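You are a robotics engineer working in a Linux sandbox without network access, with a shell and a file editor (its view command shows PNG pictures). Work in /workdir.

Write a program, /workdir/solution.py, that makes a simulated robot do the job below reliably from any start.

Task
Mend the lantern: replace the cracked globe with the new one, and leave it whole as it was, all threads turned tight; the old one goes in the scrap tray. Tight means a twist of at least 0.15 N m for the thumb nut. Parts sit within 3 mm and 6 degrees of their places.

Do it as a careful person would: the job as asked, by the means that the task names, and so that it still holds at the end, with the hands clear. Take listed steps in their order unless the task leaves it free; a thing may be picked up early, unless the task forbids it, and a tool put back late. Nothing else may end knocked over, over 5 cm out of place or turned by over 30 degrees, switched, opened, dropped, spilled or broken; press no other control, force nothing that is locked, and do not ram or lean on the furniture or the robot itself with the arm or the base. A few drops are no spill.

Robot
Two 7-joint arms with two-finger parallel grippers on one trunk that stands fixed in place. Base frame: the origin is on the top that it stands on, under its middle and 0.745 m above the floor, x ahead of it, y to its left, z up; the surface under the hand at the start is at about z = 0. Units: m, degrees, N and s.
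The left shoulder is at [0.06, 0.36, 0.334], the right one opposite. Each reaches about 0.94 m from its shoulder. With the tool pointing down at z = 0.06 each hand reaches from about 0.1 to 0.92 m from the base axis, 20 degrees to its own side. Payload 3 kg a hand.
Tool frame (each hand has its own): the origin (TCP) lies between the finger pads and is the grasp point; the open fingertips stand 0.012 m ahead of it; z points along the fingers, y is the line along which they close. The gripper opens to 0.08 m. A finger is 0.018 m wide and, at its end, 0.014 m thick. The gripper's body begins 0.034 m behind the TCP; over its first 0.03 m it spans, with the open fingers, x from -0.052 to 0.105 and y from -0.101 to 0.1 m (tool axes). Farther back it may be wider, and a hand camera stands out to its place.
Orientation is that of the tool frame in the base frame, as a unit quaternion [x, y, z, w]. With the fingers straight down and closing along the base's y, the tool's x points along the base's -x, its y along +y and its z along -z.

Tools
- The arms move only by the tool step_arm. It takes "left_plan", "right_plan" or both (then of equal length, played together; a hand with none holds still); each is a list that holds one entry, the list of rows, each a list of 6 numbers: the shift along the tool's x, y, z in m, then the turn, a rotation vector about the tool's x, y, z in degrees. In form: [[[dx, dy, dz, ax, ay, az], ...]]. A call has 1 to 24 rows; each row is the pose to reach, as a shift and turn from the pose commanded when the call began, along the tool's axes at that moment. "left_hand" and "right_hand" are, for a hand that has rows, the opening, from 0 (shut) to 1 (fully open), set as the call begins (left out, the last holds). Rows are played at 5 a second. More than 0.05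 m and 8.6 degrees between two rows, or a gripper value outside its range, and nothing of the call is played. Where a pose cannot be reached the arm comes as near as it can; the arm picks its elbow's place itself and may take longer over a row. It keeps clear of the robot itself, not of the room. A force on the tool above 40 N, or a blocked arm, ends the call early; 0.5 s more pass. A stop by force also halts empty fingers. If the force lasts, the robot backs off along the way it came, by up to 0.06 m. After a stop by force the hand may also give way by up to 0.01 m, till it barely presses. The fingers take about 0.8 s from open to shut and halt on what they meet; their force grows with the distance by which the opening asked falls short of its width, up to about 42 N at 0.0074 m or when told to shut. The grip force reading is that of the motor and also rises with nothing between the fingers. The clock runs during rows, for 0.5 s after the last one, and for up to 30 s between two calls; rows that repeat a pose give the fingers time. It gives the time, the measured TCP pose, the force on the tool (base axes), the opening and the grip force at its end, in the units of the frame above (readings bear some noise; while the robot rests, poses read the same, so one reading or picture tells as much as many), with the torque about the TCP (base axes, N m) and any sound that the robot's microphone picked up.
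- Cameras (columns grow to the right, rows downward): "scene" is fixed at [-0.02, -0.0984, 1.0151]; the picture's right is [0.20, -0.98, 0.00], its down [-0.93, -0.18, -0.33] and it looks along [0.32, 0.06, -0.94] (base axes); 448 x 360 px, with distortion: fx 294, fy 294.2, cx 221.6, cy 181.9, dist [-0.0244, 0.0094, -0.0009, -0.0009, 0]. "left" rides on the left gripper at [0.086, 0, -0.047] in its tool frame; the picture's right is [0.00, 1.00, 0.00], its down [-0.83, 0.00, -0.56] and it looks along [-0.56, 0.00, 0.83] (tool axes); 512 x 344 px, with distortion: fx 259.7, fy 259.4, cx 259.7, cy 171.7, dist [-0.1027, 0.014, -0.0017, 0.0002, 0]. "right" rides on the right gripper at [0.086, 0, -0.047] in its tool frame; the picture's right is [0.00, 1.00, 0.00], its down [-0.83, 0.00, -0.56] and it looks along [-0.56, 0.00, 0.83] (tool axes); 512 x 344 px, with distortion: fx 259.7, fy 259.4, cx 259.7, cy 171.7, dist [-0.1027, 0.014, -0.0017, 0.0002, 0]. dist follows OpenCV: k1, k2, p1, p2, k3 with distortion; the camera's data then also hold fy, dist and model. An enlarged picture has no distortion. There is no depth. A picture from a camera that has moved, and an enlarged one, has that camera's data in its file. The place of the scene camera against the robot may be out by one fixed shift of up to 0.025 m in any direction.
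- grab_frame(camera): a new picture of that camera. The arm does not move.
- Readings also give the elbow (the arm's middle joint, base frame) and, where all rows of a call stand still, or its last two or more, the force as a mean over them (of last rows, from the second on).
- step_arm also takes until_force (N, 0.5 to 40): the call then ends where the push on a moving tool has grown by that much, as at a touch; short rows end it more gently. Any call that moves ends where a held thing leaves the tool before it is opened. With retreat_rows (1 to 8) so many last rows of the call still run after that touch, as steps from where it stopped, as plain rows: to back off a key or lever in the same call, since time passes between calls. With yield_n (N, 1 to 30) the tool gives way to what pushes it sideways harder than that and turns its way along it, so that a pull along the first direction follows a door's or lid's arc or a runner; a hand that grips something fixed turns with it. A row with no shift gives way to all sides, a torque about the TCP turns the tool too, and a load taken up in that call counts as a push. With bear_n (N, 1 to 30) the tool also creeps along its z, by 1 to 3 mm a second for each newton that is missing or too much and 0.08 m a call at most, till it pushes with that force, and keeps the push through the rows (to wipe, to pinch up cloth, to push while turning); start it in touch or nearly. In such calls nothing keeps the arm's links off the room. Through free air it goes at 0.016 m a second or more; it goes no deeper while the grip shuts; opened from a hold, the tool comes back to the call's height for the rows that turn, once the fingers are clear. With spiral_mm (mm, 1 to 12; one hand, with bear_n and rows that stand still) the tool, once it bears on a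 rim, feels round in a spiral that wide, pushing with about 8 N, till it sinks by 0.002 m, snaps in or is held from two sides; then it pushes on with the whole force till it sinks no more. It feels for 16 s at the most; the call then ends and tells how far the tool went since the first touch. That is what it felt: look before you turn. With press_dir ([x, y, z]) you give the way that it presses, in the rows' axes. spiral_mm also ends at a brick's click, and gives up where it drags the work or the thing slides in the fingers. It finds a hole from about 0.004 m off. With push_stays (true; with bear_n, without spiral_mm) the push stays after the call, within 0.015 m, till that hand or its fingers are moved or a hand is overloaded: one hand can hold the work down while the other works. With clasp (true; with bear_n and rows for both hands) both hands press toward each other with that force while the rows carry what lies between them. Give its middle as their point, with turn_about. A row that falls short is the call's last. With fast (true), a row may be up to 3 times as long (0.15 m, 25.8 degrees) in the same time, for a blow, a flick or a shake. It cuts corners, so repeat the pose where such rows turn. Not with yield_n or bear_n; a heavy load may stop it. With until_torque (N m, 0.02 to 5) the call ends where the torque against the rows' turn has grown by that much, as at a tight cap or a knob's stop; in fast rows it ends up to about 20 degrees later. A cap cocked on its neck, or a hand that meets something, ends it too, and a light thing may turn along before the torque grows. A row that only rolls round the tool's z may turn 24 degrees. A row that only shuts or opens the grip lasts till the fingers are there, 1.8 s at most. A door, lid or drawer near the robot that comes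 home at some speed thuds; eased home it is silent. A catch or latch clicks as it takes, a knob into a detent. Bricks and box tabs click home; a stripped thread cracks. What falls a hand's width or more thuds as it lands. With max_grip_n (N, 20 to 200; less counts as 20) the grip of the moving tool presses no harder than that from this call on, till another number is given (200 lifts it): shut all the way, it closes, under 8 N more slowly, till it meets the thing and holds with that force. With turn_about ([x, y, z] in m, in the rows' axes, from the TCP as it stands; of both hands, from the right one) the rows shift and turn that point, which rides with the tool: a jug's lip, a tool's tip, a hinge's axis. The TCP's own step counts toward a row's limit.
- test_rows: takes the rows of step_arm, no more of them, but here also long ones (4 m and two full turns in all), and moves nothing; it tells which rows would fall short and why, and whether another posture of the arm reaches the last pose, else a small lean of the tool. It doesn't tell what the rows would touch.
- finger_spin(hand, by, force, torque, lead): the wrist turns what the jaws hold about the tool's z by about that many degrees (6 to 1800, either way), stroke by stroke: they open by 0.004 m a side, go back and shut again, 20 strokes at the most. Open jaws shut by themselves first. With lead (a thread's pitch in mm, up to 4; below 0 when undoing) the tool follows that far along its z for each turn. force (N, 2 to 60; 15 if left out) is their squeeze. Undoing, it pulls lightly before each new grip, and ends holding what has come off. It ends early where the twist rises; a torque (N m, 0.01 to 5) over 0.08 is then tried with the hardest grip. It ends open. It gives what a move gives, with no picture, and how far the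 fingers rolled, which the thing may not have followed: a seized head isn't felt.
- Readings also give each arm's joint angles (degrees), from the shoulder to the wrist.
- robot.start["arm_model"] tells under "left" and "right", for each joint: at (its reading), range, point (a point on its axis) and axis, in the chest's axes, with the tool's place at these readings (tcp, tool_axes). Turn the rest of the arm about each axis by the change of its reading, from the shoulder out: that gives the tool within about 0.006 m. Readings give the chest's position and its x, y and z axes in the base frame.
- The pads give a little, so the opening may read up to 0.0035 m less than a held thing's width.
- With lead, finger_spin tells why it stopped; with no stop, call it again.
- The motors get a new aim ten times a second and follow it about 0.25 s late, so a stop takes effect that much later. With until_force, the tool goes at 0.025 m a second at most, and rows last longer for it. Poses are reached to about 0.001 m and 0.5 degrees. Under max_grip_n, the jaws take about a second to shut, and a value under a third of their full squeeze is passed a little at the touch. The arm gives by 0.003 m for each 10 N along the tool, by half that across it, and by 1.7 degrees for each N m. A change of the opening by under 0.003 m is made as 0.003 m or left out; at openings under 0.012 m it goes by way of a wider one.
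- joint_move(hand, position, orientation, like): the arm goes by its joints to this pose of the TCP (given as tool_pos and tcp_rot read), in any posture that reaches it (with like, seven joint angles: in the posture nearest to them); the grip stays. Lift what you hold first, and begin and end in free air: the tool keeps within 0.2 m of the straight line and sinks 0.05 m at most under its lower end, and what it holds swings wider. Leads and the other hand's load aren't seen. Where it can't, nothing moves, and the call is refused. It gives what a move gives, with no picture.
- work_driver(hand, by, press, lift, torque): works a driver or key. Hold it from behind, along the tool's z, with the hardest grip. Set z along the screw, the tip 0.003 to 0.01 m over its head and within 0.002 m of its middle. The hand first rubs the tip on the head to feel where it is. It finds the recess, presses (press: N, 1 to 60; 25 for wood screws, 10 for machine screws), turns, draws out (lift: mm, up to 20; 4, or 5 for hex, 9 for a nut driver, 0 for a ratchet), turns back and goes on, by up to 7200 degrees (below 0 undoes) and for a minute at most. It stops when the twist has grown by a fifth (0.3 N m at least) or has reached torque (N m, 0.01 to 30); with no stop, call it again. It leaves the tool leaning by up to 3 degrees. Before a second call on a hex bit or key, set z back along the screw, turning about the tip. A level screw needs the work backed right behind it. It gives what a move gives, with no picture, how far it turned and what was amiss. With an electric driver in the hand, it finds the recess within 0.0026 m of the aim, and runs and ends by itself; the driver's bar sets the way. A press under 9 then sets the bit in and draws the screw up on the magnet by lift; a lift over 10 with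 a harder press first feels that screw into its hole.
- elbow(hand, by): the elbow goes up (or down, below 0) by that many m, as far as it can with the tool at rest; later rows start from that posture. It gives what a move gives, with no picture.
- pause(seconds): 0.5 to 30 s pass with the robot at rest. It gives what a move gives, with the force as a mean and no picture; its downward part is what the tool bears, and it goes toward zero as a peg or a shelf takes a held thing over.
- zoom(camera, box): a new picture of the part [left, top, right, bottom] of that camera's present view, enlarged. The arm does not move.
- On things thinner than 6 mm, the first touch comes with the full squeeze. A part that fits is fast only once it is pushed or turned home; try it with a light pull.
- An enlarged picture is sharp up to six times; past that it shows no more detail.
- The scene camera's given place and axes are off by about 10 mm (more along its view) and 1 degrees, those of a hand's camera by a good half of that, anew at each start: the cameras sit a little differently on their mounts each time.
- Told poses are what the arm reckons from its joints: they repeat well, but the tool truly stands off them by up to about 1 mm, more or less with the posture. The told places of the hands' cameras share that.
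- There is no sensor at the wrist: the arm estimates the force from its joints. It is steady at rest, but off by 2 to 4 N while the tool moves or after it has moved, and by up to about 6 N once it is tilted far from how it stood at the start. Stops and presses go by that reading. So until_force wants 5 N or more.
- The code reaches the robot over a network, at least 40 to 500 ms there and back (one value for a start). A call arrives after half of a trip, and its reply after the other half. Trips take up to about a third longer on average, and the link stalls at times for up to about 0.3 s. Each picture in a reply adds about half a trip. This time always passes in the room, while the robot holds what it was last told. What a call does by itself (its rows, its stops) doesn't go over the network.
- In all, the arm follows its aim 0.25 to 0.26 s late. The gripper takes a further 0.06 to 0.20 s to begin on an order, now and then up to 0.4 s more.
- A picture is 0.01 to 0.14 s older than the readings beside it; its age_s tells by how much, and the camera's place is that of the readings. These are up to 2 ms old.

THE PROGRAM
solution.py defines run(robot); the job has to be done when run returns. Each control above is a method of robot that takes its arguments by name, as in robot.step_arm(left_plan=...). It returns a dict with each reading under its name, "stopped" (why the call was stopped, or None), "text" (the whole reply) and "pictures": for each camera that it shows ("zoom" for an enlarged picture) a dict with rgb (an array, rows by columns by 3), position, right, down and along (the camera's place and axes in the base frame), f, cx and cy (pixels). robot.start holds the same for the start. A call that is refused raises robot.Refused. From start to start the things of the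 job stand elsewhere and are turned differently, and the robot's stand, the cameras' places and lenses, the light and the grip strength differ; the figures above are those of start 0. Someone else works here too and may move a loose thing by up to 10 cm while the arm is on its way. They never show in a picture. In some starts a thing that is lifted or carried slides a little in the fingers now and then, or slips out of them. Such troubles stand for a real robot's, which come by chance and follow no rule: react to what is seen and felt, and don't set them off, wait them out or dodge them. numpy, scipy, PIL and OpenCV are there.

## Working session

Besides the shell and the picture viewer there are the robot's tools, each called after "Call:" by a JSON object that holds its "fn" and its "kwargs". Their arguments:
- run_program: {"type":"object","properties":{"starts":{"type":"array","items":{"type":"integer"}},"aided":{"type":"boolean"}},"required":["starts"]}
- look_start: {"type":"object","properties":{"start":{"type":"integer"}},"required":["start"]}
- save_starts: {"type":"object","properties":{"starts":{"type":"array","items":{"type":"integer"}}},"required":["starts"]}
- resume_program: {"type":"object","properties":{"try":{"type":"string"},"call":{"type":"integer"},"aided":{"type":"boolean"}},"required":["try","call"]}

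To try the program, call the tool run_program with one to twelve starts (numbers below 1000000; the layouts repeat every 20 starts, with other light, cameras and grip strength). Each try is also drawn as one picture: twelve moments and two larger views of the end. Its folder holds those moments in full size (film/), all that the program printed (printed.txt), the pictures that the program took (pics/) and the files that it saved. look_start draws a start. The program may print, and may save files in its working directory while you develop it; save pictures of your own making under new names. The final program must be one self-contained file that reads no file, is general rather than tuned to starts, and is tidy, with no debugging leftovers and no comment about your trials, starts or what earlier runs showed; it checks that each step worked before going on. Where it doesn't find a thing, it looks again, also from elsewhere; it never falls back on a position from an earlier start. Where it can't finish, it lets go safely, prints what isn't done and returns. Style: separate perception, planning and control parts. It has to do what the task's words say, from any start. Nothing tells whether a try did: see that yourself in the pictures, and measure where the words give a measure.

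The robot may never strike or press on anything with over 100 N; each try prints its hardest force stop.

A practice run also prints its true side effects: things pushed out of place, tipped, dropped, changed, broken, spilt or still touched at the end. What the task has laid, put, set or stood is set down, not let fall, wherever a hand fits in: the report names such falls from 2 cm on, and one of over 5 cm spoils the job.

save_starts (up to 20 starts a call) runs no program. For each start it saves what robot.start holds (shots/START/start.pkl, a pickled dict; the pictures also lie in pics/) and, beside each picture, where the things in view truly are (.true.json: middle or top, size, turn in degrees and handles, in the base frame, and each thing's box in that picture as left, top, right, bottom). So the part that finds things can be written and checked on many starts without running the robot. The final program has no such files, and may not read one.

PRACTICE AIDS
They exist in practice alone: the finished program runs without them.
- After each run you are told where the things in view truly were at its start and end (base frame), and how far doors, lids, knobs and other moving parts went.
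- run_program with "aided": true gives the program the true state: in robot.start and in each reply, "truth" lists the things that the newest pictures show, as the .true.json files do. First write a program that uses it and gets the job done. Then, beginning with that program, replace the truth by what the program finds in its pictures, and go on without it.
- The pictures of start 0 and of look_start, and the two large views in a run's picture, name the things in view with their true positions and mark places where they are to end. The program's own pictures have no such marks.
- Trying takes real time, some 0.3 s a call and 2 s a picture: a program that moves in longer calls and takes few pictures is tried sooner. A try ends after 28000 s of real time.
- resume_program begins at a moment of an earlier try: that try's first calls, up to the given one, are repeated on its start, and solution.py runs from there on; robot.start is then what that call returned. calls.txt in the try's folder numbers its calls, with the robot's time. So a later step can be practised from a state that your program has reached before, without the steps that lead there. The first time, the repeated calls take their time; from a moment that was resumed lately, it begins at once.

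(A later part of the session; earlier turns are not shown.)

```bash
cd /workdir && sed -n 262,460p src/40_job.py
```

```text
        raise Trouble(f"the place of the {part.name} is out of reach")

    def loose_grip(self, part):
        """The yaw and pitch at which to take a loose part, or None. Grips that it can be fitted with come first."""
        arm, kind, pose = self.arm, part.kind, part.pose
        yaws, ranked = usable_yaws(arm, pose.position, 0.0 if kind.round else pose.yaw + 90), []
        for pitch in (0.0, -LEAN, LEAN):
            for cost, yaw in self.table.grips(arm, kind, pose.position, yaws, pitch, self.obstacles(part)):
                cost += 0.4 * bool(pitch) + abs(yaw - (arm.yaw if part.yaw is None else part.yaw)) / 1000
                cost += 0.3 * sum(length(xy - pose.position[:2]) < 0.015 and abs(wrap(yaw - tried, 180)) < 45 for xy, tried in self.failed)
                if not kind.round:
                    same_way_round = usable_yaws(arm, self.lantern.pose.position, yaw + self.lantern.pose.yaw - pose.yaw, 360)
                    cost += 0.6 * (abs(wrap(yaw - pose.yaw - 90, 180)) > 15) + 0.3 * (not same_way_round)
                ranked.append((cost, yaw, pitch))
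        for _, yaw, pitch in sorted(ranked):
            if self.gets_to(grip_position(kind, pose.position, pitch), yaw, pitch):
                return yaw, pitch
        return None

    def pick_up(self, part, guess, yaw, pitch=0.0):
        arm, kind = self.arm, part.kind
        arm.travel(at(guess.position, CLEAR), yaw, pitch, CLEAR, opening=kind.opening)
        arm.lower(guess.position + UP * 0.035)
        pose = self.see_part(part, guess, 0.005)
        if pose is None:
            raise Trouble(f"the {part.name} is not where it just was")
        arm.centre_on(pose.position + UP * 0.03, yaw if kind.round else yaw + wrap(pose.yaw - guess.yaw, 180))
        arm.lower(grip_position(kind, pose.position, pitch))
        arm.centre_on(grip_position(kind, pose.position, pitch))
        part.in_hand = arm.pose.inverse() @ pose
        arm.grip(0.0, max_grip_n=kind.squeeze)
        if not arm.holds(part):
            raise Trouble(f"the fingers missed the {part.name}")
        before, start = arm.force, arm.aim
        if kind is NUT and part in self.lantern.parts and DBG.get("alarms"): before = before + UP * DBG["alarms"].pop(0)  # DEBUG
        for height in (0.006, 0.009):
            arm.go(arm.goal(start + UP * height), step=0.003, settle=1)
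            log("pull", part.name, arm.force - before, arm.gap)  # DEBUG
            if (before - arm.force)[2] > STILL_FAST:
                arm.go(arm.goal(start), step=0.003, settle=1)
                part.rise = min(part.rise, THREAD_LENGTH - THREAD_PITCH / 2)
                raise Trouble(f"the {part.name} does not come off")
        arm.held, part.pose = part, None
        if part in self.lantern.parts:
            self.lantern.parts.remove(part)
        arm.go(arm.goal(start + UP * 0.025), step=0.008)
        arm.rise(self.clear_height())

    def bring_down(self, top, yaw, tolerance):
        """Lowers the held part, which hangs just above its place, till it rests with its top at a position."""
        arm, part = self.arm, self.arm.held
        for _ in range(4):
            before = arm.pose.position[2]
            bears = arm.touch_down(carrying_pose(part, top, yaw)[0][2])
            DBG["tag"] = "down"  # DEBUG
            over = self.see_held(arm.look()).position[2] - top[2]
            log("down", part.name, bears, round(over * 1000, 1), arm.force)  # DEBUG
            if bears and tolerance[0] < over < tolerance[1]:
                return
            if over < tolerance[0] or before - arm.pose.position[2] < 0.0003:
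                break
        raise Trouble(f"the {part.name} does not rest in its place")

    def let_go(self):
        arm, part = self.arm, self.arm.held
        pose = arm.pose @ part.in_hand
        arm.held = None
        arm.grip(part.kind.opening)
        return upright(pose.position, pose.yaw)

    def set_down(self, spots, floor, material):
        """Sets the held part on the first of the spots (xy, yaw) that is in reach and that the camera shows to be bare."""
        arm, part = self.arm, self.arm.held
        for xy, yaw in sorted(spots, key=lambda spot: sum(length(spot[0] - tried) < 0.025 for tried, _ in self.failed)):
            top = at(xy, floor + part.kind.height)
            position, yaw, pitch = carrying_pose(part, top, yaw)
            if not self.gets_to(position, yaw, pitch):
                continue
            self.failed.append((xy, yaw))
            arm.travel(at(position, self.clear_height()), yaw, pitch, self.clear_height(), step=0.03)
            DBG["tag"] = "spot"  # DEBUG
            view = arm.look()
            view.block(part.hull(self.see_held(view)))
            share = share_of(view, arm.wood, material, at(xy, floor), part.kind.radius + 0.012)
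            log("spot", xy, yaw, share)  # DEBUG
            if share is not None and share < 0.85:
                return False
            arm.centre_on(*carrying_pose(part, at(xy, (view.carrier @ part.in_hand).position[2]), yaw), tolerance=0.003)
            arm.lower(carrying_pose(part, top + UP * 0.011, yaw)[0])
            self.bring_down(top, yaw, (-0.003, TRAY_FLOOR + 0.002))
            part.pose, part.yaw = self.let_go(), yaw
            self.failed.pop()
            arm.rise(top[2] + 0.05)
            pose = self.see_part(part, part.pose, 0.005)
            arm.rise(CLEAR)
            if pose is None:
                raise Trouble(f"the {part.name} does not stand where it was set down")
            part.pose = pose
            return True
        return False

    def park(self, arms=()):
        """Sets the held part down on the table, in reach of the working arm and of the given ones."""
        part = self.arm.held
        for _ in range(3):
            home = self.lantern.pose.position[:2]
            obstacles = self.obstacles(part) + [Obstacle(home, TANK_RADIUS + 0.02, HOOD_TOP)]   # it may walk a little
            if self.hood in self.lantern.parts:
                reserved = self.table.resting_spots([self.arm], HOOD, 0.0, home, obstacles)[:1]
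                obstacles += [Obstacle(xy, HOOD.radius + 0.01, HOOD_HEIGHT) for xy, _ in reserved]
            spots = self.table.resting_spots([self.arm, *arms], part.kind, pitch_in_hand(part), home, obstacles)
            if self.set_down(spots, 0.0, "floor"):
                return
            self.look_round()
        raise Trouble(f"there is no room for the {part.name}")

    def fetch(self, part, goal):
        """Gets a part straight into the hand of an arm that reaches the goal; where need be, by way of the table."""
        for _ in range(4):
            if self.arm.held and self.arm.held is not part:
                self.park()
            if part in self.lantern.parts:
                place = self.lantern.place(part).position
                self.use(self.arm_for([place, goal]), place)
                self.find_lantern()
                self.pick_up(part, self.lantern.place(part), self.work_yaw(part))
            elif not self.arm.held:
                self.take_loose(part, goal)
            if reach_margin(self.arm, [goal]) < 0:
                self.park([self.other_arm])
            elif askew(part):
                self.park()
            else:
                return
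        raise Trouble(f"there is no good hold on the {part.name}")

    def take_loose(self, part, goal):
        if part.pose is None:
            self.find_part(part)
        for _ in range(2):
            xy = part.pose.position[:2]
            arm = self.arm_for([xy, goal])
            self.use(arm if reach_margin(arm, [xy, goal]) > 0 else self.arm_for([xy]), xy)
            self.find_part(part)
            if length(part.pose.position[:2] - xy) < 0.02:
                break
        xy, grip = part.pose.position[:2], self.loose_grip(part)
        if grip is None and reach_margin(self.other_arm, [xy]) > -0.02:
            self.use(self.other_arm, xy)
            grip = self.loose_grip(part)
        if grip is None:
            raise Trouble(f"there is no room to take the {part.name}")
        log("grip", part.name, xy, grip)  # DEBUG
        self.failed.append((xy, grip[0]))
        self.pick_up(part, part.pose, *grip)
        self.failed.pop()

    def recover(self):
        """After a trouble: gets the hand back into free air, and notes where a lost part may be."""
        arm, part, slipped = self.arm, self.arm.held, isinstance(self.trouble, Slip)
        self.trouble = None
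        if slipped:
            arm.held, part.pose, part.yaw = None, upright(at(arm.pose.position, part.kind.height)), None
        elif not part and arm.gap > 0.01:
            arm.grip(arm.gap + 0.008)
        arm.escape(self.clear_height())
        if slipped:
            arm.grip(part.kind.opening)
            if length((part.pose.position - self.lantern.place(part).position)[:2]) < 0.02:
                self.see_on_lantern(part)


class Job(Bench):
    """The steps of the repair. Each can be called again after a trouble, and goes on from where things stand."""

    def begin(self):
        self.use(self.arms[0], [0.3, 0.0])
        self.search_lantern()
        places = self.table.survey.white_globes() or self.look_round().white_globes()
        if not places:
            raise Trouble("the new globe was not found")
        self.new.pose = upright(at(places[0], GLOBE_HEIGHT + TRAY_FLOOR))

    # ---- nuts on their posts ----

    def see_nut(self, nut, reach):
        """Looks at a nut between the fingers, and returns its top. Updates the lantern's place, and a rise that is clearly wrong."""
        guess = self.lantern.place(nut)
        DBG["tag"] = "nut"  # DEBUG
        view = self.arm.look(circle(guess.position, NUT_RADIUS + reach + 0.002))
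        found = sight(view, NUT_FACE, guess, reach, 0.002)
        if not found.good:
            raise Trouble("a nut is not where it just was")
        self.lantern.pose = upright(self.lantern.pose.position + at(found.position - guess.position, 0), self.lantern.pose.yaw)
        miss = found.position[2] - NUT_TOP - nut.rise
        rise = miss + nut.rise  # DEBUG
        nut.rise += (miss - np.clip(miss, -HEIGHT_DOUBT, HEIGHT_DOUBT)) / 2
        log("nut", self.nuts.index(nut), round(found.support, 2), found.position, "rise", round(rise * 1000, 2), round(nut.rise * 1000, 2), "tool", np.round(self.arm.pose.inverse().carry(found.position) * 1000, 1), "yaw", round(self.arm.yaw), self.arm.force, self.arm.reply["clock"])  # DEBUG
        return found.position
```

```bash
cd /workdir && cat src/30_arm.py src/20_plan.py
```

```text
# ======================================================================================
# Control
# ======================================================================================

class Arm:
    """One arm with its gripper and camera. A pose is a TCP position with a yaw and a pitch (see tool_axes)."""

    def __init__(self, robot, name):
        self.robot, self.name, self.reply = robot, name, robot.start
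        self.side = 1 if name == "left" else -1
        self.model, self.chest = robot.start["arm_model"][name], np.array(robot.start["chest position"])
        self.shoulder = (self.chest + self.model["point"][0])[:2]
        self.other_shoulder = self.shoulder * [1, -1]
        self.lens = robot.start["pictures"][name]
        camera_axes = Rotation.from_matrix(np.c_[self.lens["right"], self.lens["down"], self.lens["along"]]).as_matrix()
        self.mount = Mount(self.pose.inverse() @ Pose(np.array(self.lens["position"]), camera_axes))
        self.wood = None        # the table's colour in this camera
        self.table = self.held = None
        self.take_over()

    def reading(self, key):
        return self.reply[f"{self.name}_{key}"]

    @property
    def pose(self):
        return Pose(np.array(self.reading("tool_pos")), Rotation.from_quat(self.reading("tcp_rot")).as_matrix())

    @property
    def gap(self):
        return self.reading("finger_gap")

    @property
    def force(self):
        return np.array(self.reading("ft_force"))

    @property
    def twist(self):
        return self.reading("ft_torque")[2]

    @property
    def hang(self):
        """How far the fingers, or what they hold, reach below the TCP."""
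        return self.held.in_hand.position[2] + self.held.kind.height if self.held else FINGERTIP

    def azimuth(self, position):
        return bearing(position[:2] - self.shoulder)

    def take_over(self):
        """Takes the measured pose for the commanded one, after a call that ended elsewhere than asked."""
        self.aim, self.aim_axes = self.pose
        rough = self.azimuth(self.aim) + self.side * self.reading("joint angles")[6]
        self.yaw = rough + wrap(bearing(self.aim_axes[:, 1]) - 90 - rough)
        self.pitch = math.degrees(math.asin(np.clip(self.aim_axes[2, 0], -1, 1)))

    def path(self, goals, step, turn):
        """Poses, one for each row, along straight lines through the goals."""
        poses, last = [], np.r_[self.aim, self.yaw, self.pitch]
        for goal in goals:
            change = goal - last
            near = min(length(pose[:2] - self.other_shoulder) for pose in (last, goal)) < 0.25
            rows = max(length(change[:3]) / min(step, 0.018 if near else 1), length(change[3:]) / turn)
            poses += list(np.linspace(last, goal, 1 + max(1, math.ceil(rows - 1e-6)))[1:])
            last = goal
        return poses

    def rows(self, poses):
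        shifts = [self.aim_axes.T @ (pose[:3] - self.aim) for pose in poses]
        turns = [Rotation.from_matrix(self.aim_axes.T @ tool_axes(*pose[3:])).as_rotvec(degrees=True) for pose in poses]
        turns = [turn * (1 - 360 / length(turn)) if abs(pose[3] - self.yaw) > 180 else turn for pose, turn in zip(poses, turns)]
        return [[float(value) for value in np.r_[shift, turn]] for shift, turn in zip(shifts, turns)]

    def goal(self, position=None, yaw=None, pitch=None):
        return np.r_[self.aim if position is None else position,
                     self.yaw if yaw is None else yaw, self.pitch if pitch is None else pitch]

    def play(self, poses, opening=None, **options):
        """Plays poses as rows. Returns why it stopped early, or None."""
        if opening is not None:
            options[f"{self.name}_hand"] = float(np.clip(opening / 0.08, 0, 1))
        while poses:
            count = next((i for i, pose in enumerate(poses[:24]) if abs(pose[3] - self.yaw) > 150), 24)
            part, poses = poses[:count], poses[count:]
            self.reply = self.robot.step_arm(**{f"{self.name}_plan": [self.rows(part)]}, **options)
            options.pop(f"{self.name}_hand", None)
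            self.aim, (self.yaw, self.pitch) = part[-1][:3].copy(), part[-1][3:]
            self.aim_axes = tool_axes(self.yaw, self.pitch)
            stop = self.reply["stopped"] or next((key for key in self.reply if "out of reach" in key), None)
            debug_move(self, stop)  # DEBUG
            if stop:
                self.take_over()
            if self.held and ("left the tool" in str(stop) or not self.holds(self.held)):
                raise Slip(f"the {self.held.name} slipped out of the fingers")
            if stop:
                return stop
        return None

    def move(self, *goals, step=0.045, turn=8.0, wait=0, settle=0, **options):
        poses = self.path(goals, step, turn)
        return self.play([self.goal()] * wait + poses + poses[-1:] * settle, **options)

    def trim(self):
        """In free air: learns from the measured pose where the commanded one truly is."""
        position, axes = self.pose
        self.aim = self.aim + 0.7 * (position - self.aim)
        slant = Rotation.from_matrix(self.aim_axes.T @ axes).as_rotvec(degrees=True)
        self.aim_axes = self.aim_axes @ rotation(0.5 * slant)

    def grip(self, opening, **options):
        return self.play([self.goal()], opening=opening, **options)

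    def release(self, opening):
        """Opens the fingers, however the tool is turned."""
        self.held = None
        self.reply = self.robot.step_arm(**{f"{self.name}_plan": [[[0.0] * 6]], f"{self.name}_hand": opening / 0.08})

    def look(self, points=None):
        """A picture from the hand camera; enlarged round the given points."""
        if points is None:
            picture = self.robot.grab_frame(camera=self.name)["pictures"][self.name]
        else:
            whole = View(self.lens, self.pose, self.mount.pose(), self.gap)
            pixels, size = whole.project(points), np.array([whole.width, whole.height])
            low, high = np.clip(pixels.min(0), 0, size), np.clip(pixels.max(0), 0, size)
            half = size * np.clip(np.max((high - low) / size), 0.2, 1.0) / 2
            middle = np.clip((low + high) / 2, half, size - half)
            box = [int(round(value)) for value in np.r_[middle - half, middle + half]]
            picture = self.robot.zoom(camera=self.name, box=box)["pictures"]["zoom"]
        debug_view(self, picture)  # DEBUG
        return View(picture, self.pose, self.mount.pose(), self.gap)

    def posture(self, angles):
        """Goes by the joints to a posture."""
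        position, axes = np.array(self.model["tcp"]), np.array(self.model["tool_axes"])
        for joint in reversed(range(7)):
            turn = rotation(np.array(self.model["axis"][joint]) * (angles[joint] - self.model["at"][joint]))
            position, axes = self.model["point"][joint] + turn @ (position - self.model["point"][joint]), turn @ axes
        self.reply = self.robot.joint_move(hand=self.name, position=(self.chest + position).tolist(),
                                           orientation=Rotation.from_matrix(axes).as_quat().tolist(),
                                           like=[float(angle) for angle in angles])
        debug_move(self, self.reply["stopped"])  # DEBUG
        self.take_over()

    def reaches(self, goals):
        reply = self.robot.test_rows(**{f"{self.name}_plan": [self.rows(goals)]})
        if "fall short" in reply["text"]: log("   test", goals[-1], reply["text"][:200])  # DEBUG
        return not any("fall short" in key for key in reply)

    def go(self, *goals, **options):
        """A move that has to arrive."""
        stop = self.move(*goals, **options)
        if stop:
            raise Trouble(f"the {self.name} arm was stopped: {stop}")

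    def holds(self, part):
        return abs(self.gap - part.kind.width) < 0.004

    def legs(self, position, yaw, pitch, height):
        """Goals that lead to a pose: up to the height, across with room for the shoulder, and down."""
        height = max(height, min(self.aim[2], position[2]))
        first, last = self.goal(at(self.aim, max(height, self.aim[2]))), self.goal(at(position, max(height, position[2])), yaw, pitch)
        middle = (first + last) / 2
        middle[:2] = self.shoulder + heading(self.azimuth(middle)) * max(length(middle[:2] - self.shoulder), NEAR_REACH)
        goals = [first] * bool(first[2] > self.aim[2] + 0.002) + [middle, last]
        return goals + [self.goal(position, yaw, pitch)] * bool(last[2] > position[2] + 0.002)

    def route(self, position, yaw, pitch=0.0, height=0.0):
        """As legs, but over the top of the leaflet's stand where they would graze it on the way."""
        goals = self.legs(position, yaw, pitch, height)
        if self.table:
            poses = [self.goal()] + self.path(goals, 0.03, 15.0)
            gaps = [self.table.stand_gap(hand_points(pose[:3], *pose[3:])) for pose in poses]
            if min(gaps) < min(0.015, gaps[0] - 0.005, gaps[-1] - 0.005):
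                log("   over the stand", goals[-1], min(gaps))  # DEBUG
                return self.legs(position, yaw, pitch, max(height, STAND_TOP + 0.025 + self.hang))
        return goals

    def travel(self, position, yaw, pitch=0.0, height=0.0, **options):
        self.go(*self.route(position, yaw, pitch, height), settle=1, **options)
        self.trim()

    def centre_on(self, position, yaw=None, pitch=None, tolerance=0.0006):
        """Small corrections in free air, till the tool stands at the pose; its height may be out by twice the tolerance."""
        for _ in range(3):
            if length((self.pose.position - position) * [1, 1, 0.5]) < tolerance and yaw is None:
                return
            self.go(self.goal(position, yaw, pitch), step=0.003, settle=1)
            self.aim, yaw = self.pose.position, None

    def lower(self, position):
        """Goes down where the way should be free, so slowly that a touch is no blow. A light push may be a false reading."""
        for _ in range(2):
            before = self.aim[2]
            stop = self.move(self.goal(position), step=0.0025, settle=1, until_force=10)
            if not stop:
                return self.trim()
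            if "as much as was asked" not in stop or before - self.aim[2] < 0.002:
                break
        raise Trouble(f"something is in the way of the {self.name} hand")

    def touch_down(self, z):
        """Goes slowly down till the tool bears, to a little below z at most. Returns whether it bears."""
        return "force" in str(self.move(self.goal(at(self.aim, z - 0.005)), step=0.0007, until_force=5))

    def escape(self, z):
        """Goes gently up to a height; where the robot itself is in the way, at a slant."""
        away = at(heading(bearing(self.aim[:2] - self.other_shoulder)), 0)
        for slant in (0.0, 0.25, 0.5):
            way = max(z - self.aim[2], 0.0)
            if not self.move(self.goal(self.aim + way * (UP + slant * away)), step=0.015, settle=1):
                return

    def rise(self, z):
        if self.aim[2] < z - 0.002:
            self.go(self.goal(at(self.aim, z)), step=0.03)


# ======================================================================================
# Planning
# ======================================================================================

CLEAR = 0.2                             # TCP height at which empty fingers pass over the lantern
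NEAR_REACH, FAR_REACH = 0.29, 0.83      # from an arm's shoulder, with the fingers down
WRIST_RANGE, WRIST_LENGTH = (-205.0, 115.0), 0.21
SHOULDER_ROOM = 0.21                    # a low hand keeps this far from the other arm's shoulder
PARKING = (0.12, 0.6), (-0.42, 0.42)    # the x and y between which parts are set down
LEAN = 15.0                             # of a hand that has no room upright

# Points of the hand's body, on two levels, and of a fingertip, in the tool's frame.
HAND_POINTS = np.array([[x, y, z] for x in np.arange(-0.05, 0.116, 0.015) for y in np.linspace(-0.1, 0.1, 15)
                        for z in (-PALM, -PALM - 0.08) if x < 0.045 or abs(y) < 0.045])
FINGER_POINTS = np.array([[x, y, FINGERTIP] for x in (-0.01, 0.01) for y in (0, 0.017)])


class Obstacle(NamedTuple):
    xy: np.ndarray
    radius: float
    top: float


def reach_margin(arm, places):
    """How far inside the arm's reach the worst of the places lies."""
    distances = [length(np.asarray(xy)[:2] - arm.shoulder) for xy in places]
    return min(min(distances) - NEAR_REACH, FAR_REACH - max(distances))


def crampedness(arm, xy):
    """By how much a place is too near to the ends of the arm's reach, or to the other arm's shoulder, for comfort."""
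    return max(0.04 - reach_margin(arm, [xy]), 0) + max(0.25 - length(xy - arm.other_shoulder), 0)


def within_reach(arm, position):
    """The nearest position that the arm reaches."""
    far = FAR_REACH - 0.3 * max(position[2] - 0.2, 0)
    distance = np.clip(length(position[:2] - arm.shoulder), NEAR_REACH + 0.01, far)
    return at(arm.shoulder + distance * heading(arm.azimuth(position)), position[2])


def wrist_angle(arm, xy, yaw):
    return arm.side * (yaw - arm.azimuth(xy))


def usable_yaws(arm, xy, yaw=0.0, period=30.0, swing=10.0):
    """The yaws, a period apart, that the wrist can take at xy with swing to spare, the easiest first."""
    low, high = WRIST_RANGE
    yaws = yaw + period * np.arange(-round(720 / period), round(720 / period) + 1)
    yaws = [one for one in yaws if low + swing < wrist_angle(arm, xy, one) < high - swing]
    return sorted(yaws, key=lambda one: abs(wrist_angle(arm, xy, one) - (low + high) / 2))


def nearest_yaw(arm, xy, yaw=0.0, period=30.0):
    return min(usable_yaws(arm, xy, yaw, period), key=lambda one: abs(one - arm.yaw))


def viewpoint(arm, point, yaw, above, back=0.02):
    """A TCP position above a point, set back so that the fingers do not hide it."""
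    return within_reach(arm, point + UP * above - back * tool_axes(yaw)[:, 0])


def half_stroke(rise):
    """How far to either side fingers on a nut can swing before they meet the hood's dome."""
    return float(np.clip(33 + 3500 * rise, 33, 48))


def pitch_in_hand(part):
    """The tool's pitch at which a held part is upright."""
    axis = part.in_hand.axes[:, 2]
    return math.degrees(math.atan2(axis[0], -axis[2]))


def yaw_in_hand(part):
    """The yaw of a held part, less that of the tool."""
    return bearing(tool_axes(0, pitch_in_hand(part)) @ part.in_hand.axes[:, 0])


def askew(part):
    """Whether a part sits too crookedly in the fingers to be fitted."""
    return abs(pitch_in_hand(part)) > 10 or (not part.kind.round and abs(wrap(yaw_in_hand(part) + 90, 180)) > 40)


def carrying_pose(part, position, yaw):
    """The tool's (position, yaw, pitch) that holds a part upright with its top at a position."""
    pitch = pitch_in_hand(part)
    return position - tool_axes(yaw, pitch) @ part.in_hand.position, yaw, pitch


def grip_position(kind, top, pitch=0.0):
    """Where the TCP takes a part; leaning fingers reach lower with one corner."""
    return top + UP * (kind.grip + 0.009 * abs(math.radians(pitch)))


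def hand_points(position, yaw, pitch=0.0, opening=0.08):
    finger = FINGER_POINTS + [0, opening / 2, 0]
    return Pose(position, tool_axes(yaw, pitch)).carry(np.concatenate([HAND_POINTS, finger, finger * [1, -1, 1]]))


class Table:
    """Room on the table, as a survey shows it."""

    def __init__(self, survey):
        self.survey, self.even, self.stand = survey, survey.even_room(), survey.stand_room()

    def stand_gap(self, points):
        """How far some points stay from the leaflet's stand."""
        points = points[points[:, 2] < STAND_TOP + 0.01]
        return self.survey.read(self.stand, points[:, :2] - points[:, 2:] * [STAND_LEAN, 0]).min(initial=1.0)

    def clearance(self, points, obstacles):
        gaps = [np.linalg.norm(points[points[:, 2] < one.top + 0.005, :2] - one.xy, axis=1).min(initial=1.0) - one.radius
                for one in obstacles]
        return min(gaps + [self.stand_gap(points) - 0.01])

    def grips(self, arm, kind, top, yaws, pitch, obstacles):
        """Those of the yaws that leave the hand room round a part, as (cost, yaw), the best first."""
        found = []
        for yaw in yaws:
            points = hand_points(grip_position(kind, top, pitch), yaw, pitch, kind.opening)
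            room = self.clearance(points, obstacles)
            low = points[(points[:, 2] < SCRAP_RIM) & (np.linalg.norm(points - top, axis=1) > 0.03)]
            rim_room = self.survey.read(self.even, low[:, :2]).min(initial=0.01)
            if room > 0.004:
                wrist = top - WRIST_LENGTH * tool_axes(yaw, pitch)[:, 2]
                cost = 5 * max(0.04 - room, 0) + 15 * (0.01 - rim_room) + 10 * max(0.02 - reach_margin(arm, [wrist]), 0)
                found.append((cost + abs(wrist_angle(arm, top, yaw) + 45) / 1500, yaw))
        return sorted(found)

    def hemmed_in(self, arm, xy, home):
        """The share of the table round xy from which a part that strayed there would be hard for both arms to take."""
        points = np.concatenate([circle(at(xy, 0), radius)[:, :2] for radius in (0.04, 0.07, 0.1)])
        own, other, trunk, lantern = (np.linalg.norm(points - one, axis=1) for one in (arm.shoulder, arm.other_shoulder, 0, home))
        reached = sum((near > NEAR_REACH) & (near < FAR_REACH) & (far > SHOULDER_ROOM) for near, far in ((own, other), (other, own)))
        free = (trunk > PARKING[0][0]) & (lantern > 2 * TANK_RADIUS) & (self.survey.read(self.stand, points) > 0.045)
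        return 1 - np.mean(free & (reached > 0))

    def resting_spots(self, arms, kind, pitch, home, obstacles):
        """Bare places in reach of the arms where the first can set a part down, as (xy, yaw), the best first."""
        grid = self.survey.grid[::4, ::4].reshape(-1, 2)
        low, high = np.transpose(PARKING)
        places, spots = [], []
        for xy in grid[np.all((grid > low) & (grid < high), 1)]:
            margin = min(reach_margin(arm, [xy]) for arm in arms)
            room = min([self.survey.read(self.even, xy)] + [length(xy - one.xy) - one.radius for one in obstacles])
            room -= max(kind.radius, kind.opening / 2)
            if min(margin - 0.02, room - 0.005, self.survey.read(self.stand, xy) - 0.06) > 0:
                way = self.stand_gap(np.linspace(at(home, CLEAR), at(xy, CLEAR), 12))
                cost = 0.3 * length(xy - home) + 4 * max(0.03 - room, 0) + 5 * max(0.14 - way, 0)
                cost += 3 * max(crampedness(arm, xy) for arm in arms) + 1.5 * self.hemmed_in(arms[0], xy, home)
                places.append((cost, xy))
        for cost, xy in sorted(places, key=lambda place: place[0])[:80]:
            yaws = usable_yaws(arms[0], xy, swing=30)
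            spots += [(cost + more, xy, yaw) for more, yaw in self.grips(arms[0], kind, at(xy, kind.height), yaws, pitch, obstacles)[:1]]
        return [spot[1:] for spot in sorted(spots, key=lambda spot: spot[0])]
```

```bash
cd /workdir && cat src/10_view.py
```

```text
# ======================================================================================
# Perception
# ======================================================================================

class View:
    """One picture with the place of its camera, which rides on a tool (the carrier) whose fingers are gap apart."""

    def __init__(self, picture, carrier, mount, gap):
        self.rgb = np.asarray(picture["rgb"], np.float32)
        self.height, self.width = self.rgb.shape[:2]
        self.focal = np.array([picture["f"], picture.get("fy", picture["f"])], float)
        self.middle = np.array([picture["cx"], picture["cy"]], float)
        self.dist = np.array(picture.get("dist", np.zeros(5)), float)
        self.carrier = carrier
        self.smooth = cv2.GaussianBlur(self.rgb, (0, 0), 0.7)
        self.place(mount)
        self.clear = np.ones((self.height, self.width), np.uint8)
        for side in (-1, 1):
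            for part in FINGER_PARTS:
                corners = [[x * half, side * (gap / 2 + y), z] for z, half, ys in part for x in (-1, 1) for y in ys]
                self.block(carrier.carry(corners))

    def block(self, corners):
        """Leaves out the part of the picture that a convex thing covers."""
        cv2.fillConvexPoly(self.clear, cv2.convexHull(self.project(corners).round().astype(np.int32)), 0)

    def place(self, mount):
        self.origin, self.axes = self.carrier @ mount

    def project(self, points):
        local = (np.asarray(points) - self.origin) @ self.axes
        flat = np.clip(local[..., :2] / np.maximum(local[..., 2:], 1e-3), -1.7, 1.7)
        x, y = flat[..., 0], flat[..., 1]
        k1, k2, p1, p2, k3 = self.dist
        r2 = x * x + y * y
        gain = 1 + r2 * (k1 + r2 * (k2 + r2 * k3))
        bent = np.stack([x * gain + 2 * p1 * x * y + p2 * (r2 + 2 * x * x),
                         y * gain + p1 * (r2 + 2 * y * y) + 2 * p2 * x * y], -1)
        return self.middle + self.focal * bent

    def holds(self, pixels, margin=2):
        u, v = pixels[..., 0], pixels[..., 1]
        inside = (u > margin) & (u < self.width - 1 - margin) & (v > margin) & (v < self.height - 1 - margin)
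        return inside & (self.clear[np.where(inside, v, 0).astype(int), np.where(inside, u, 0).astype(int)] > 0)

    def sample(self, pixels, image=None):
        pixels = pixels.astype(np.float32)
        return cv2.remap(self.rgb if image is None else image, pixels[..., 0], pixels[..., 1],
                         cv2.INTER_LINEAR, borderMode=cv2.BORDER_REPLICATE)

    def pixel_size(self, point):
        return float((point - self.origin) @ self.axes[:, 2] / self.focal[0])


def edge_field(rgb, seen):
    """Edges as (cos, sin) of twice their normal's angle; the length is near 1 at clear edges of any contrast."""
    logs = cv2.GaussianBlur(np.log(rgb + 12), (0, 0), 0.9)
    gx, gy = cv2.Sobel(logs, cv2.CV_32F, 1, 0) / 8, cv2.Sobel(logs, cv2.CV_32F, 0, 1) / 8
    weight = cv2.erode(seen.astype(np.uint8), np.ones((5, 5), np.uint8)) / ((gx * gx + gy * gy).sum(-1) + 0.0015)
    return np.dstack([(gx * gx - gy * gy).sum(-1) * weight, (2 * gx * gy).sum(-1) * weight])


class Plan:
    """A view redrawn as from straight above, true to scale for all that lies at height z."""

    def __init__(self, view, xy, z, reach, cell):
        steps = np.arange(-round(reach / cell), round(reach / cell) + 1) * cell
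        self.cell = cell
        self.points = np.stack(np.broadcast_arrays(xy[0] + steps[None, :], xy[1] + steps[:, None], z), -1)
        pixels = view.project(self.points)
        blur = 0.4 * cell / max(view.pixel_size(at(xy, z)), 1e-5)
        self.rgb = view.sample(pixels, cv2.GaussianBlur(view.rgb, (0, 0), min(blur, 6)) if blur > 0.6 else None)
        self.seen = view.holds(pixels)
        self.edges = edge_field(self.rgb, self.seen)

    def ring_score(self, radius):
        """For each cell, how well edges follow a circle round it: about 0.8 for a whole clean one."""
        radius = radius / self.cell
        y, x = np.mgrid[-int(radius + 3):int(radius + 3) + 1, -int(radius + 3):int(radius + 3) + 1].astype(np.float32)
        distance = np.hypot(x, y) + 1e-6
        kernel = np.exp(-0.5 * ((distance - radius) / 0.7) ** 2)
        kernel /= kernel.sum() * distance ** 2
        return (cv2.filter2D(self.edges[..., 0], -1, kernel * (x * x - y * y), borderType=cv2.BORDER_CONSTANT)
                + cv2.filter2D(self.edges[..., 1], -1, kernel * 2 * x * y, borderType=cv2.BORDER_CONSTANT))

    def peaks(self, score, count=1, apart=0.01):
        """The best places of a score map, as (score, point)."""
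        size = 2 * int(apart / self.cell / 2) + 1
        rows, columns = np.nonzero(score >= ndimage.maximum_filter(score, max(size, 3)))
        order = np.argsort(-score[rows, columns])[:count]
        return [(float(score[rows[i], columns[i]]), self.points[rows[i], columns[i]].copy()) for i in order]


class Shape:
    """A rigid thing in its own frame.

    rings: level circular edges (x, z, radius), or arcs (x, z, radius, from, to).
    bodies: turned parts (x, [(z, radius), ...]), which hide what lies behind them and show their outlines.
    lines: straight edges (start, end).
    """

    def __init__(self, rings=(), bodies=(), lines=(), spacing=0.001):
        self.rings, self.profiles, points, tangents = list(rings), list(bodies), [], []
        for x, z, radius, *arc in rings:
            first, last = np.radians(arc or (0, 360))
            angles = np.linspace(first, last, round((last - first) * np.clip(radius / spacing, 4, 20)), endpoint=False)
            points.append(np.c_[x + radius * np.cos(angles), radius * np.sin(angles), 0 * angles + z])
            tangents.append(np.c_[-np.sin(angles), np.cos(angles), 0 * angles])
        for start, end in np.array(lines):
            points.append(np.linspace(start, end, round(length(end - start) / spacing)))
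            tangents.append(0 * points[-1] + (end - start) / length(end - start))
        self.points, self.tangents = np.concatenate(points), np.concatenate(tangents)
        self.bodies = [(np.array([x, 0, 0]), *np.array(profile).T) for x, profile in bodies]
        self.spacing = spacing

    def outline(self, eye):
        """Points and tangents of the edges that an eye at this place faces."""
        points, tangents = [self.points], [self.tangents]
        for foot, heights, radii in self.bodies:
            z = np.arange(heights[0] + self.spacing, heights[-1] - self.spacing / 2, self.spacing)
            radius = np.interp(z, heights, radii)
            slope = (np.interp(z + 1e-5, heights, radii) - radius) / 1e-5
            cosine = (radius + slope * (eye[2] - z)) / (length((eye - foot)[:2]) + 1e-9)
            z, radius, slope, cosine = (values[np.abs(cosine) < 0.95] for values in (z, radius, slope, cosine))
            for side in (-1, 1):
                angles = math.radians(bearing(eye - foot)) + side * np.arccos(cosine)
                points.append(foot + np.c_[radius * np.cos(angles), radius * np.sin(angles), z])
                along = np.cross(np.c_[np.cos(angles), np.sin(angles), -slope], eye - points[-1])
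                tangents.append(along / np.linalg.norm(along, axis=1, keepdims=True))
        return np.concatenate(points), np.concatenate(tangents)

    def hides(self, points, eye, margin=-0.0004):
        """Which of the points lie behind one of the bodies."""
        hidden = np.zeros(len(points), bool)
        for foot, heights, radii in self.bodies:
            z = np.linspace(heights[0] + 0.0003, heights[-1] - 0.0003, 3 + round((heights[-1] - heights[0]) / 0.003))
            part = (z - points[:, 2:]) / (eye[2] - points[:, 2:])
            crossing = (points - foot)[:, None, :2] + part[..., None] * (eye - points)[:, None, :2]
            hidden |= ((np.linalg.norm(crossing, axis=-1) < np.interp(z, heights, radii) + margin) & (part > 0)).any(1)
        return hidden


class Sighting:
    """A shape's pose, fitted to the edges in one view.

    spread: how far the pose may be out, as shifts along and turns about the axes of frame.
    covers: things (shape, pose in this shape's frame) that hide parts of it.
    """

    def __init__(self, view, shape, pose, spread, frame=np.eye(3), covers=()):
        self.view, self.shape, self.pose, self.frame, self.covers = view, shape, pose, frame, covers
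        self.spread, self.support = np.array(spread, float), 0.0

    @property
    def position(self):
        return self.pose.position

    @property
    def good(self):
        return self.support > 0.55

    @property
    def distinct(self):
        """Whether its edges stand out from the picture's grain."""
        view = self.view
        before, after = (view.sample((self.edges + side * self.normals)[None], view.smooth) for side in (-1, 1))
        steps = [np.median(np.linalg.norm(step, axis=-1)) for step in (after - before, view.smooth[:, 2:] - view.smooth[:, :-2])]
        return steps[0] > 3 * steps[1]

    def outline(self, pose):
        """The points of the shape's visible edges, in its own frame, with their normals in the picture."""
        eye = pose.inverse().carry(self.view.origin)
        points, tangents = self.shape.outline(eye)
        hidden = self.shape.hides(points, eye)
        for shape, place in self.covers:
            inverse = place.inverse()
            hidden |= shape.hides(inverse.carry(points), inverse.carry(eye), 0.0012)
        points, tangents = points[~hidden], tangents[~hidden]
        along = self.view.project(pose.carry(points + 1e-4 * tangents)) - self.view.project(pose.carry(points))
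        return points, along[:, ::-1] * [1, -1] / (np.linalg.norm(along, axis=1, keepdims=True) + 1e-9)

    def search(self, reach, steps):
        """Tries all changes of the pose on a grid, and keeps the one whose outline lies best on edges."""
        view = self.view
        ranges = [step * np.arange(-round(far / step), round(far / step) + 1) for far, step in zip(reach, steps)]
        shifts = np.array(list(itertools.product(*ranges[:3]))) @ self.frame.T
        blur = max(0.5, 0.35 * steps[0] / view.pixel_size(self.position))
        field = cv2.GaussianBlur(edge_field(view.rgb, view.clear), (0, 0), blur)
        field[[0, -1]] = field[:, [0, -1]] = 0
        found = []
        for turn in itertools.product(*ranges[3:]):
            pose = self.pose.changed(np.r_[0, 0, 0, turn], self.frame)
            points, normals = self.outline(pose)
            every = 1 + len(points) // 200
            points, (nx, ny) = points[::every], normals[::every].T
            edges = view.sample(view.project(pose.carry(points) + shifts[:, None]), field)
            scores = (edges * np.c_[nx * nx - ny * ny, 2 * nx * ny]).sum(-1).mean(-1)
            found.append((scores.max(), Pose(pose.position + shifts[scores.argmax()], pose.axes)))
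        self.pose = max(found, key=lambda item: item[0])[1]
        return self

    def home_in(self, reach, rise, turn):
        """Searches on finer and finer grids of place, height and yaw."""
        finest = max(1.5 * self.view.pixel_size(self.position), 0.0006)
        step = None
        while step != finest:
            step = max(finest, reach / 10)
            angle = math.degrees(step / POSTS[0])
            self.search((reach, reach, rise, 0, 0, turn), (step, step, 2.5 * step, 1, 1, angle))
            reach, rise, turn = 2 * step, min(rise, 2.5 * step), min(turn, 2 * angle)

    def match(self, span):
        """Pairs each point of the outline with the best edge within span pixels. Returns how many are in view."""
        points, normals = self.outline(self.pose)
        pixels = self.view.project(self.pose.carry(points))
        seen = self.view.holds(pixels, span + 1)
        if seen.sum() < 20:
            self.points, self.normals, self.edges = points[:0], normals[:0], pixels[:0]
            return 0
        points, normals, pixels = points[seen], normals[seen], pixels[seen]
        steps = np.arange(-span - 1.5, span + 1.51, 0.25)
        profile = self.view.sample(pixels[:, None] + normals[:, None] * steps[None, :, None], self.view.smooth)
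        slope = 4 * np.linalg.norm(ndimage.gaussian_filter1d(profile, 2.0, axis=1, order=1, mode="nearest"), axis=-1)
        slope, steps = slope[:, 6:-6], steps[6:-6]
        before, peak, after = slope[:, :-2], slope[:, 1:-1], slope[:, 2:]
        merit = peak * ((peak > before) & (peak >= after) & (peak > 1.5)) * np.exp(-(steps[1:-1] / span) ** 2)
        best = np.arange(len(points)), merit.argmax(1)
        shift = steps[1:-1][best[1]] + 0.125 * (before - after)[best] / np.minimum((before - 2 * peak + after)[best], -1e-6)
        found = merit[best] > 0
        self.points, self.normals, self.edges = points[found], normals[found], (pixels + normals * shift[:, None])[found]
        return len(points)

    def errors(self, pose):
        """By how many pixels the outline misses its edges at a pose."""
        return ((self.view.project(pose.carry(self.points)) - self.edges) * self.normals).sum(1)

    def fit(self):
        start, change, self.support = self.pose, np.zeros(6), 0.0
        wide = [span for span in (16, 8) if span * self.view.pixel_size(self.position) < 0.0013]
        for span in wide + [4, 2.5, 1.5]:
            count = self.match(span)
            if len(self.points) < 20:
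                return self
            for _ in range(4):
                errors = self.errors(start.changed(change * self.spread, self.frame))
                slopes = np.stack([self.errors(start.changed((change + nudge) * self.spread, self.frame)) - errors
                                   for nudge in 0.01 * np.eye(6)], 1) / 0.01
                weighted = slopes.T / (1 + (errors / (0.2 * span)) ** 2)
                change -= np.linalg.solve(weighted @ slopes + np.eye(6), weighted @ errors + change)
            self.pose = start.changed(change * self.spread, self.frame)
        self.support = float(np.sum(np.abs(self.errors(self.pose)) < 0.7) / count)
        return self


class Mount:
    """How a hand camera truly sits on its tool."""

    SPREAD = np.array([0.006, 0.006, 0.01, 0.6, 0.6, 0.6])

    def __init__(self, told):
        self.told, self.error, self.proven = told, np.zeros(6), False

    def pose(self, error=None):
        return self.told.changed(self.error if error is None else error, self.told.axes)

    def learn(self, sightings, guess):
        """Fits the mount to sightings of a thing that stands on the table. Returns its pose and the worst view's misfit."""
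        spread = np.r_[self.SPREAD, 0.05, 0.05, 0.0001, 0.02, 0.02, 5.0]

        def misses(p):
            pose, result = guess.changed(p[6:], np.eye(3)), []
            for sighting in sightings:
                sighting.view.place(self.pose(p[:6]))
                result.append(sighting.errors(pose) * sighting.view.pixel_size(pose.position))
            return result

        def cost(p, softness):
            return np.r_[softness * np.arcsinh(np.concatenate(misses(p * spread)) / softness) / 0.001, p]

        values = np.r_[self.error, np.zeros(6)] / spread
        for softness in (0.003, 0.0003):
            values = least_squares(cost, values, args=(softness,), max_nfev=20).x
        values *= spread
        self.error = values[:6]
        return guess.changed(values[6:], np.eye(3)), max(float(np.median(np.abs(errors))) for errors in misses(values))
```

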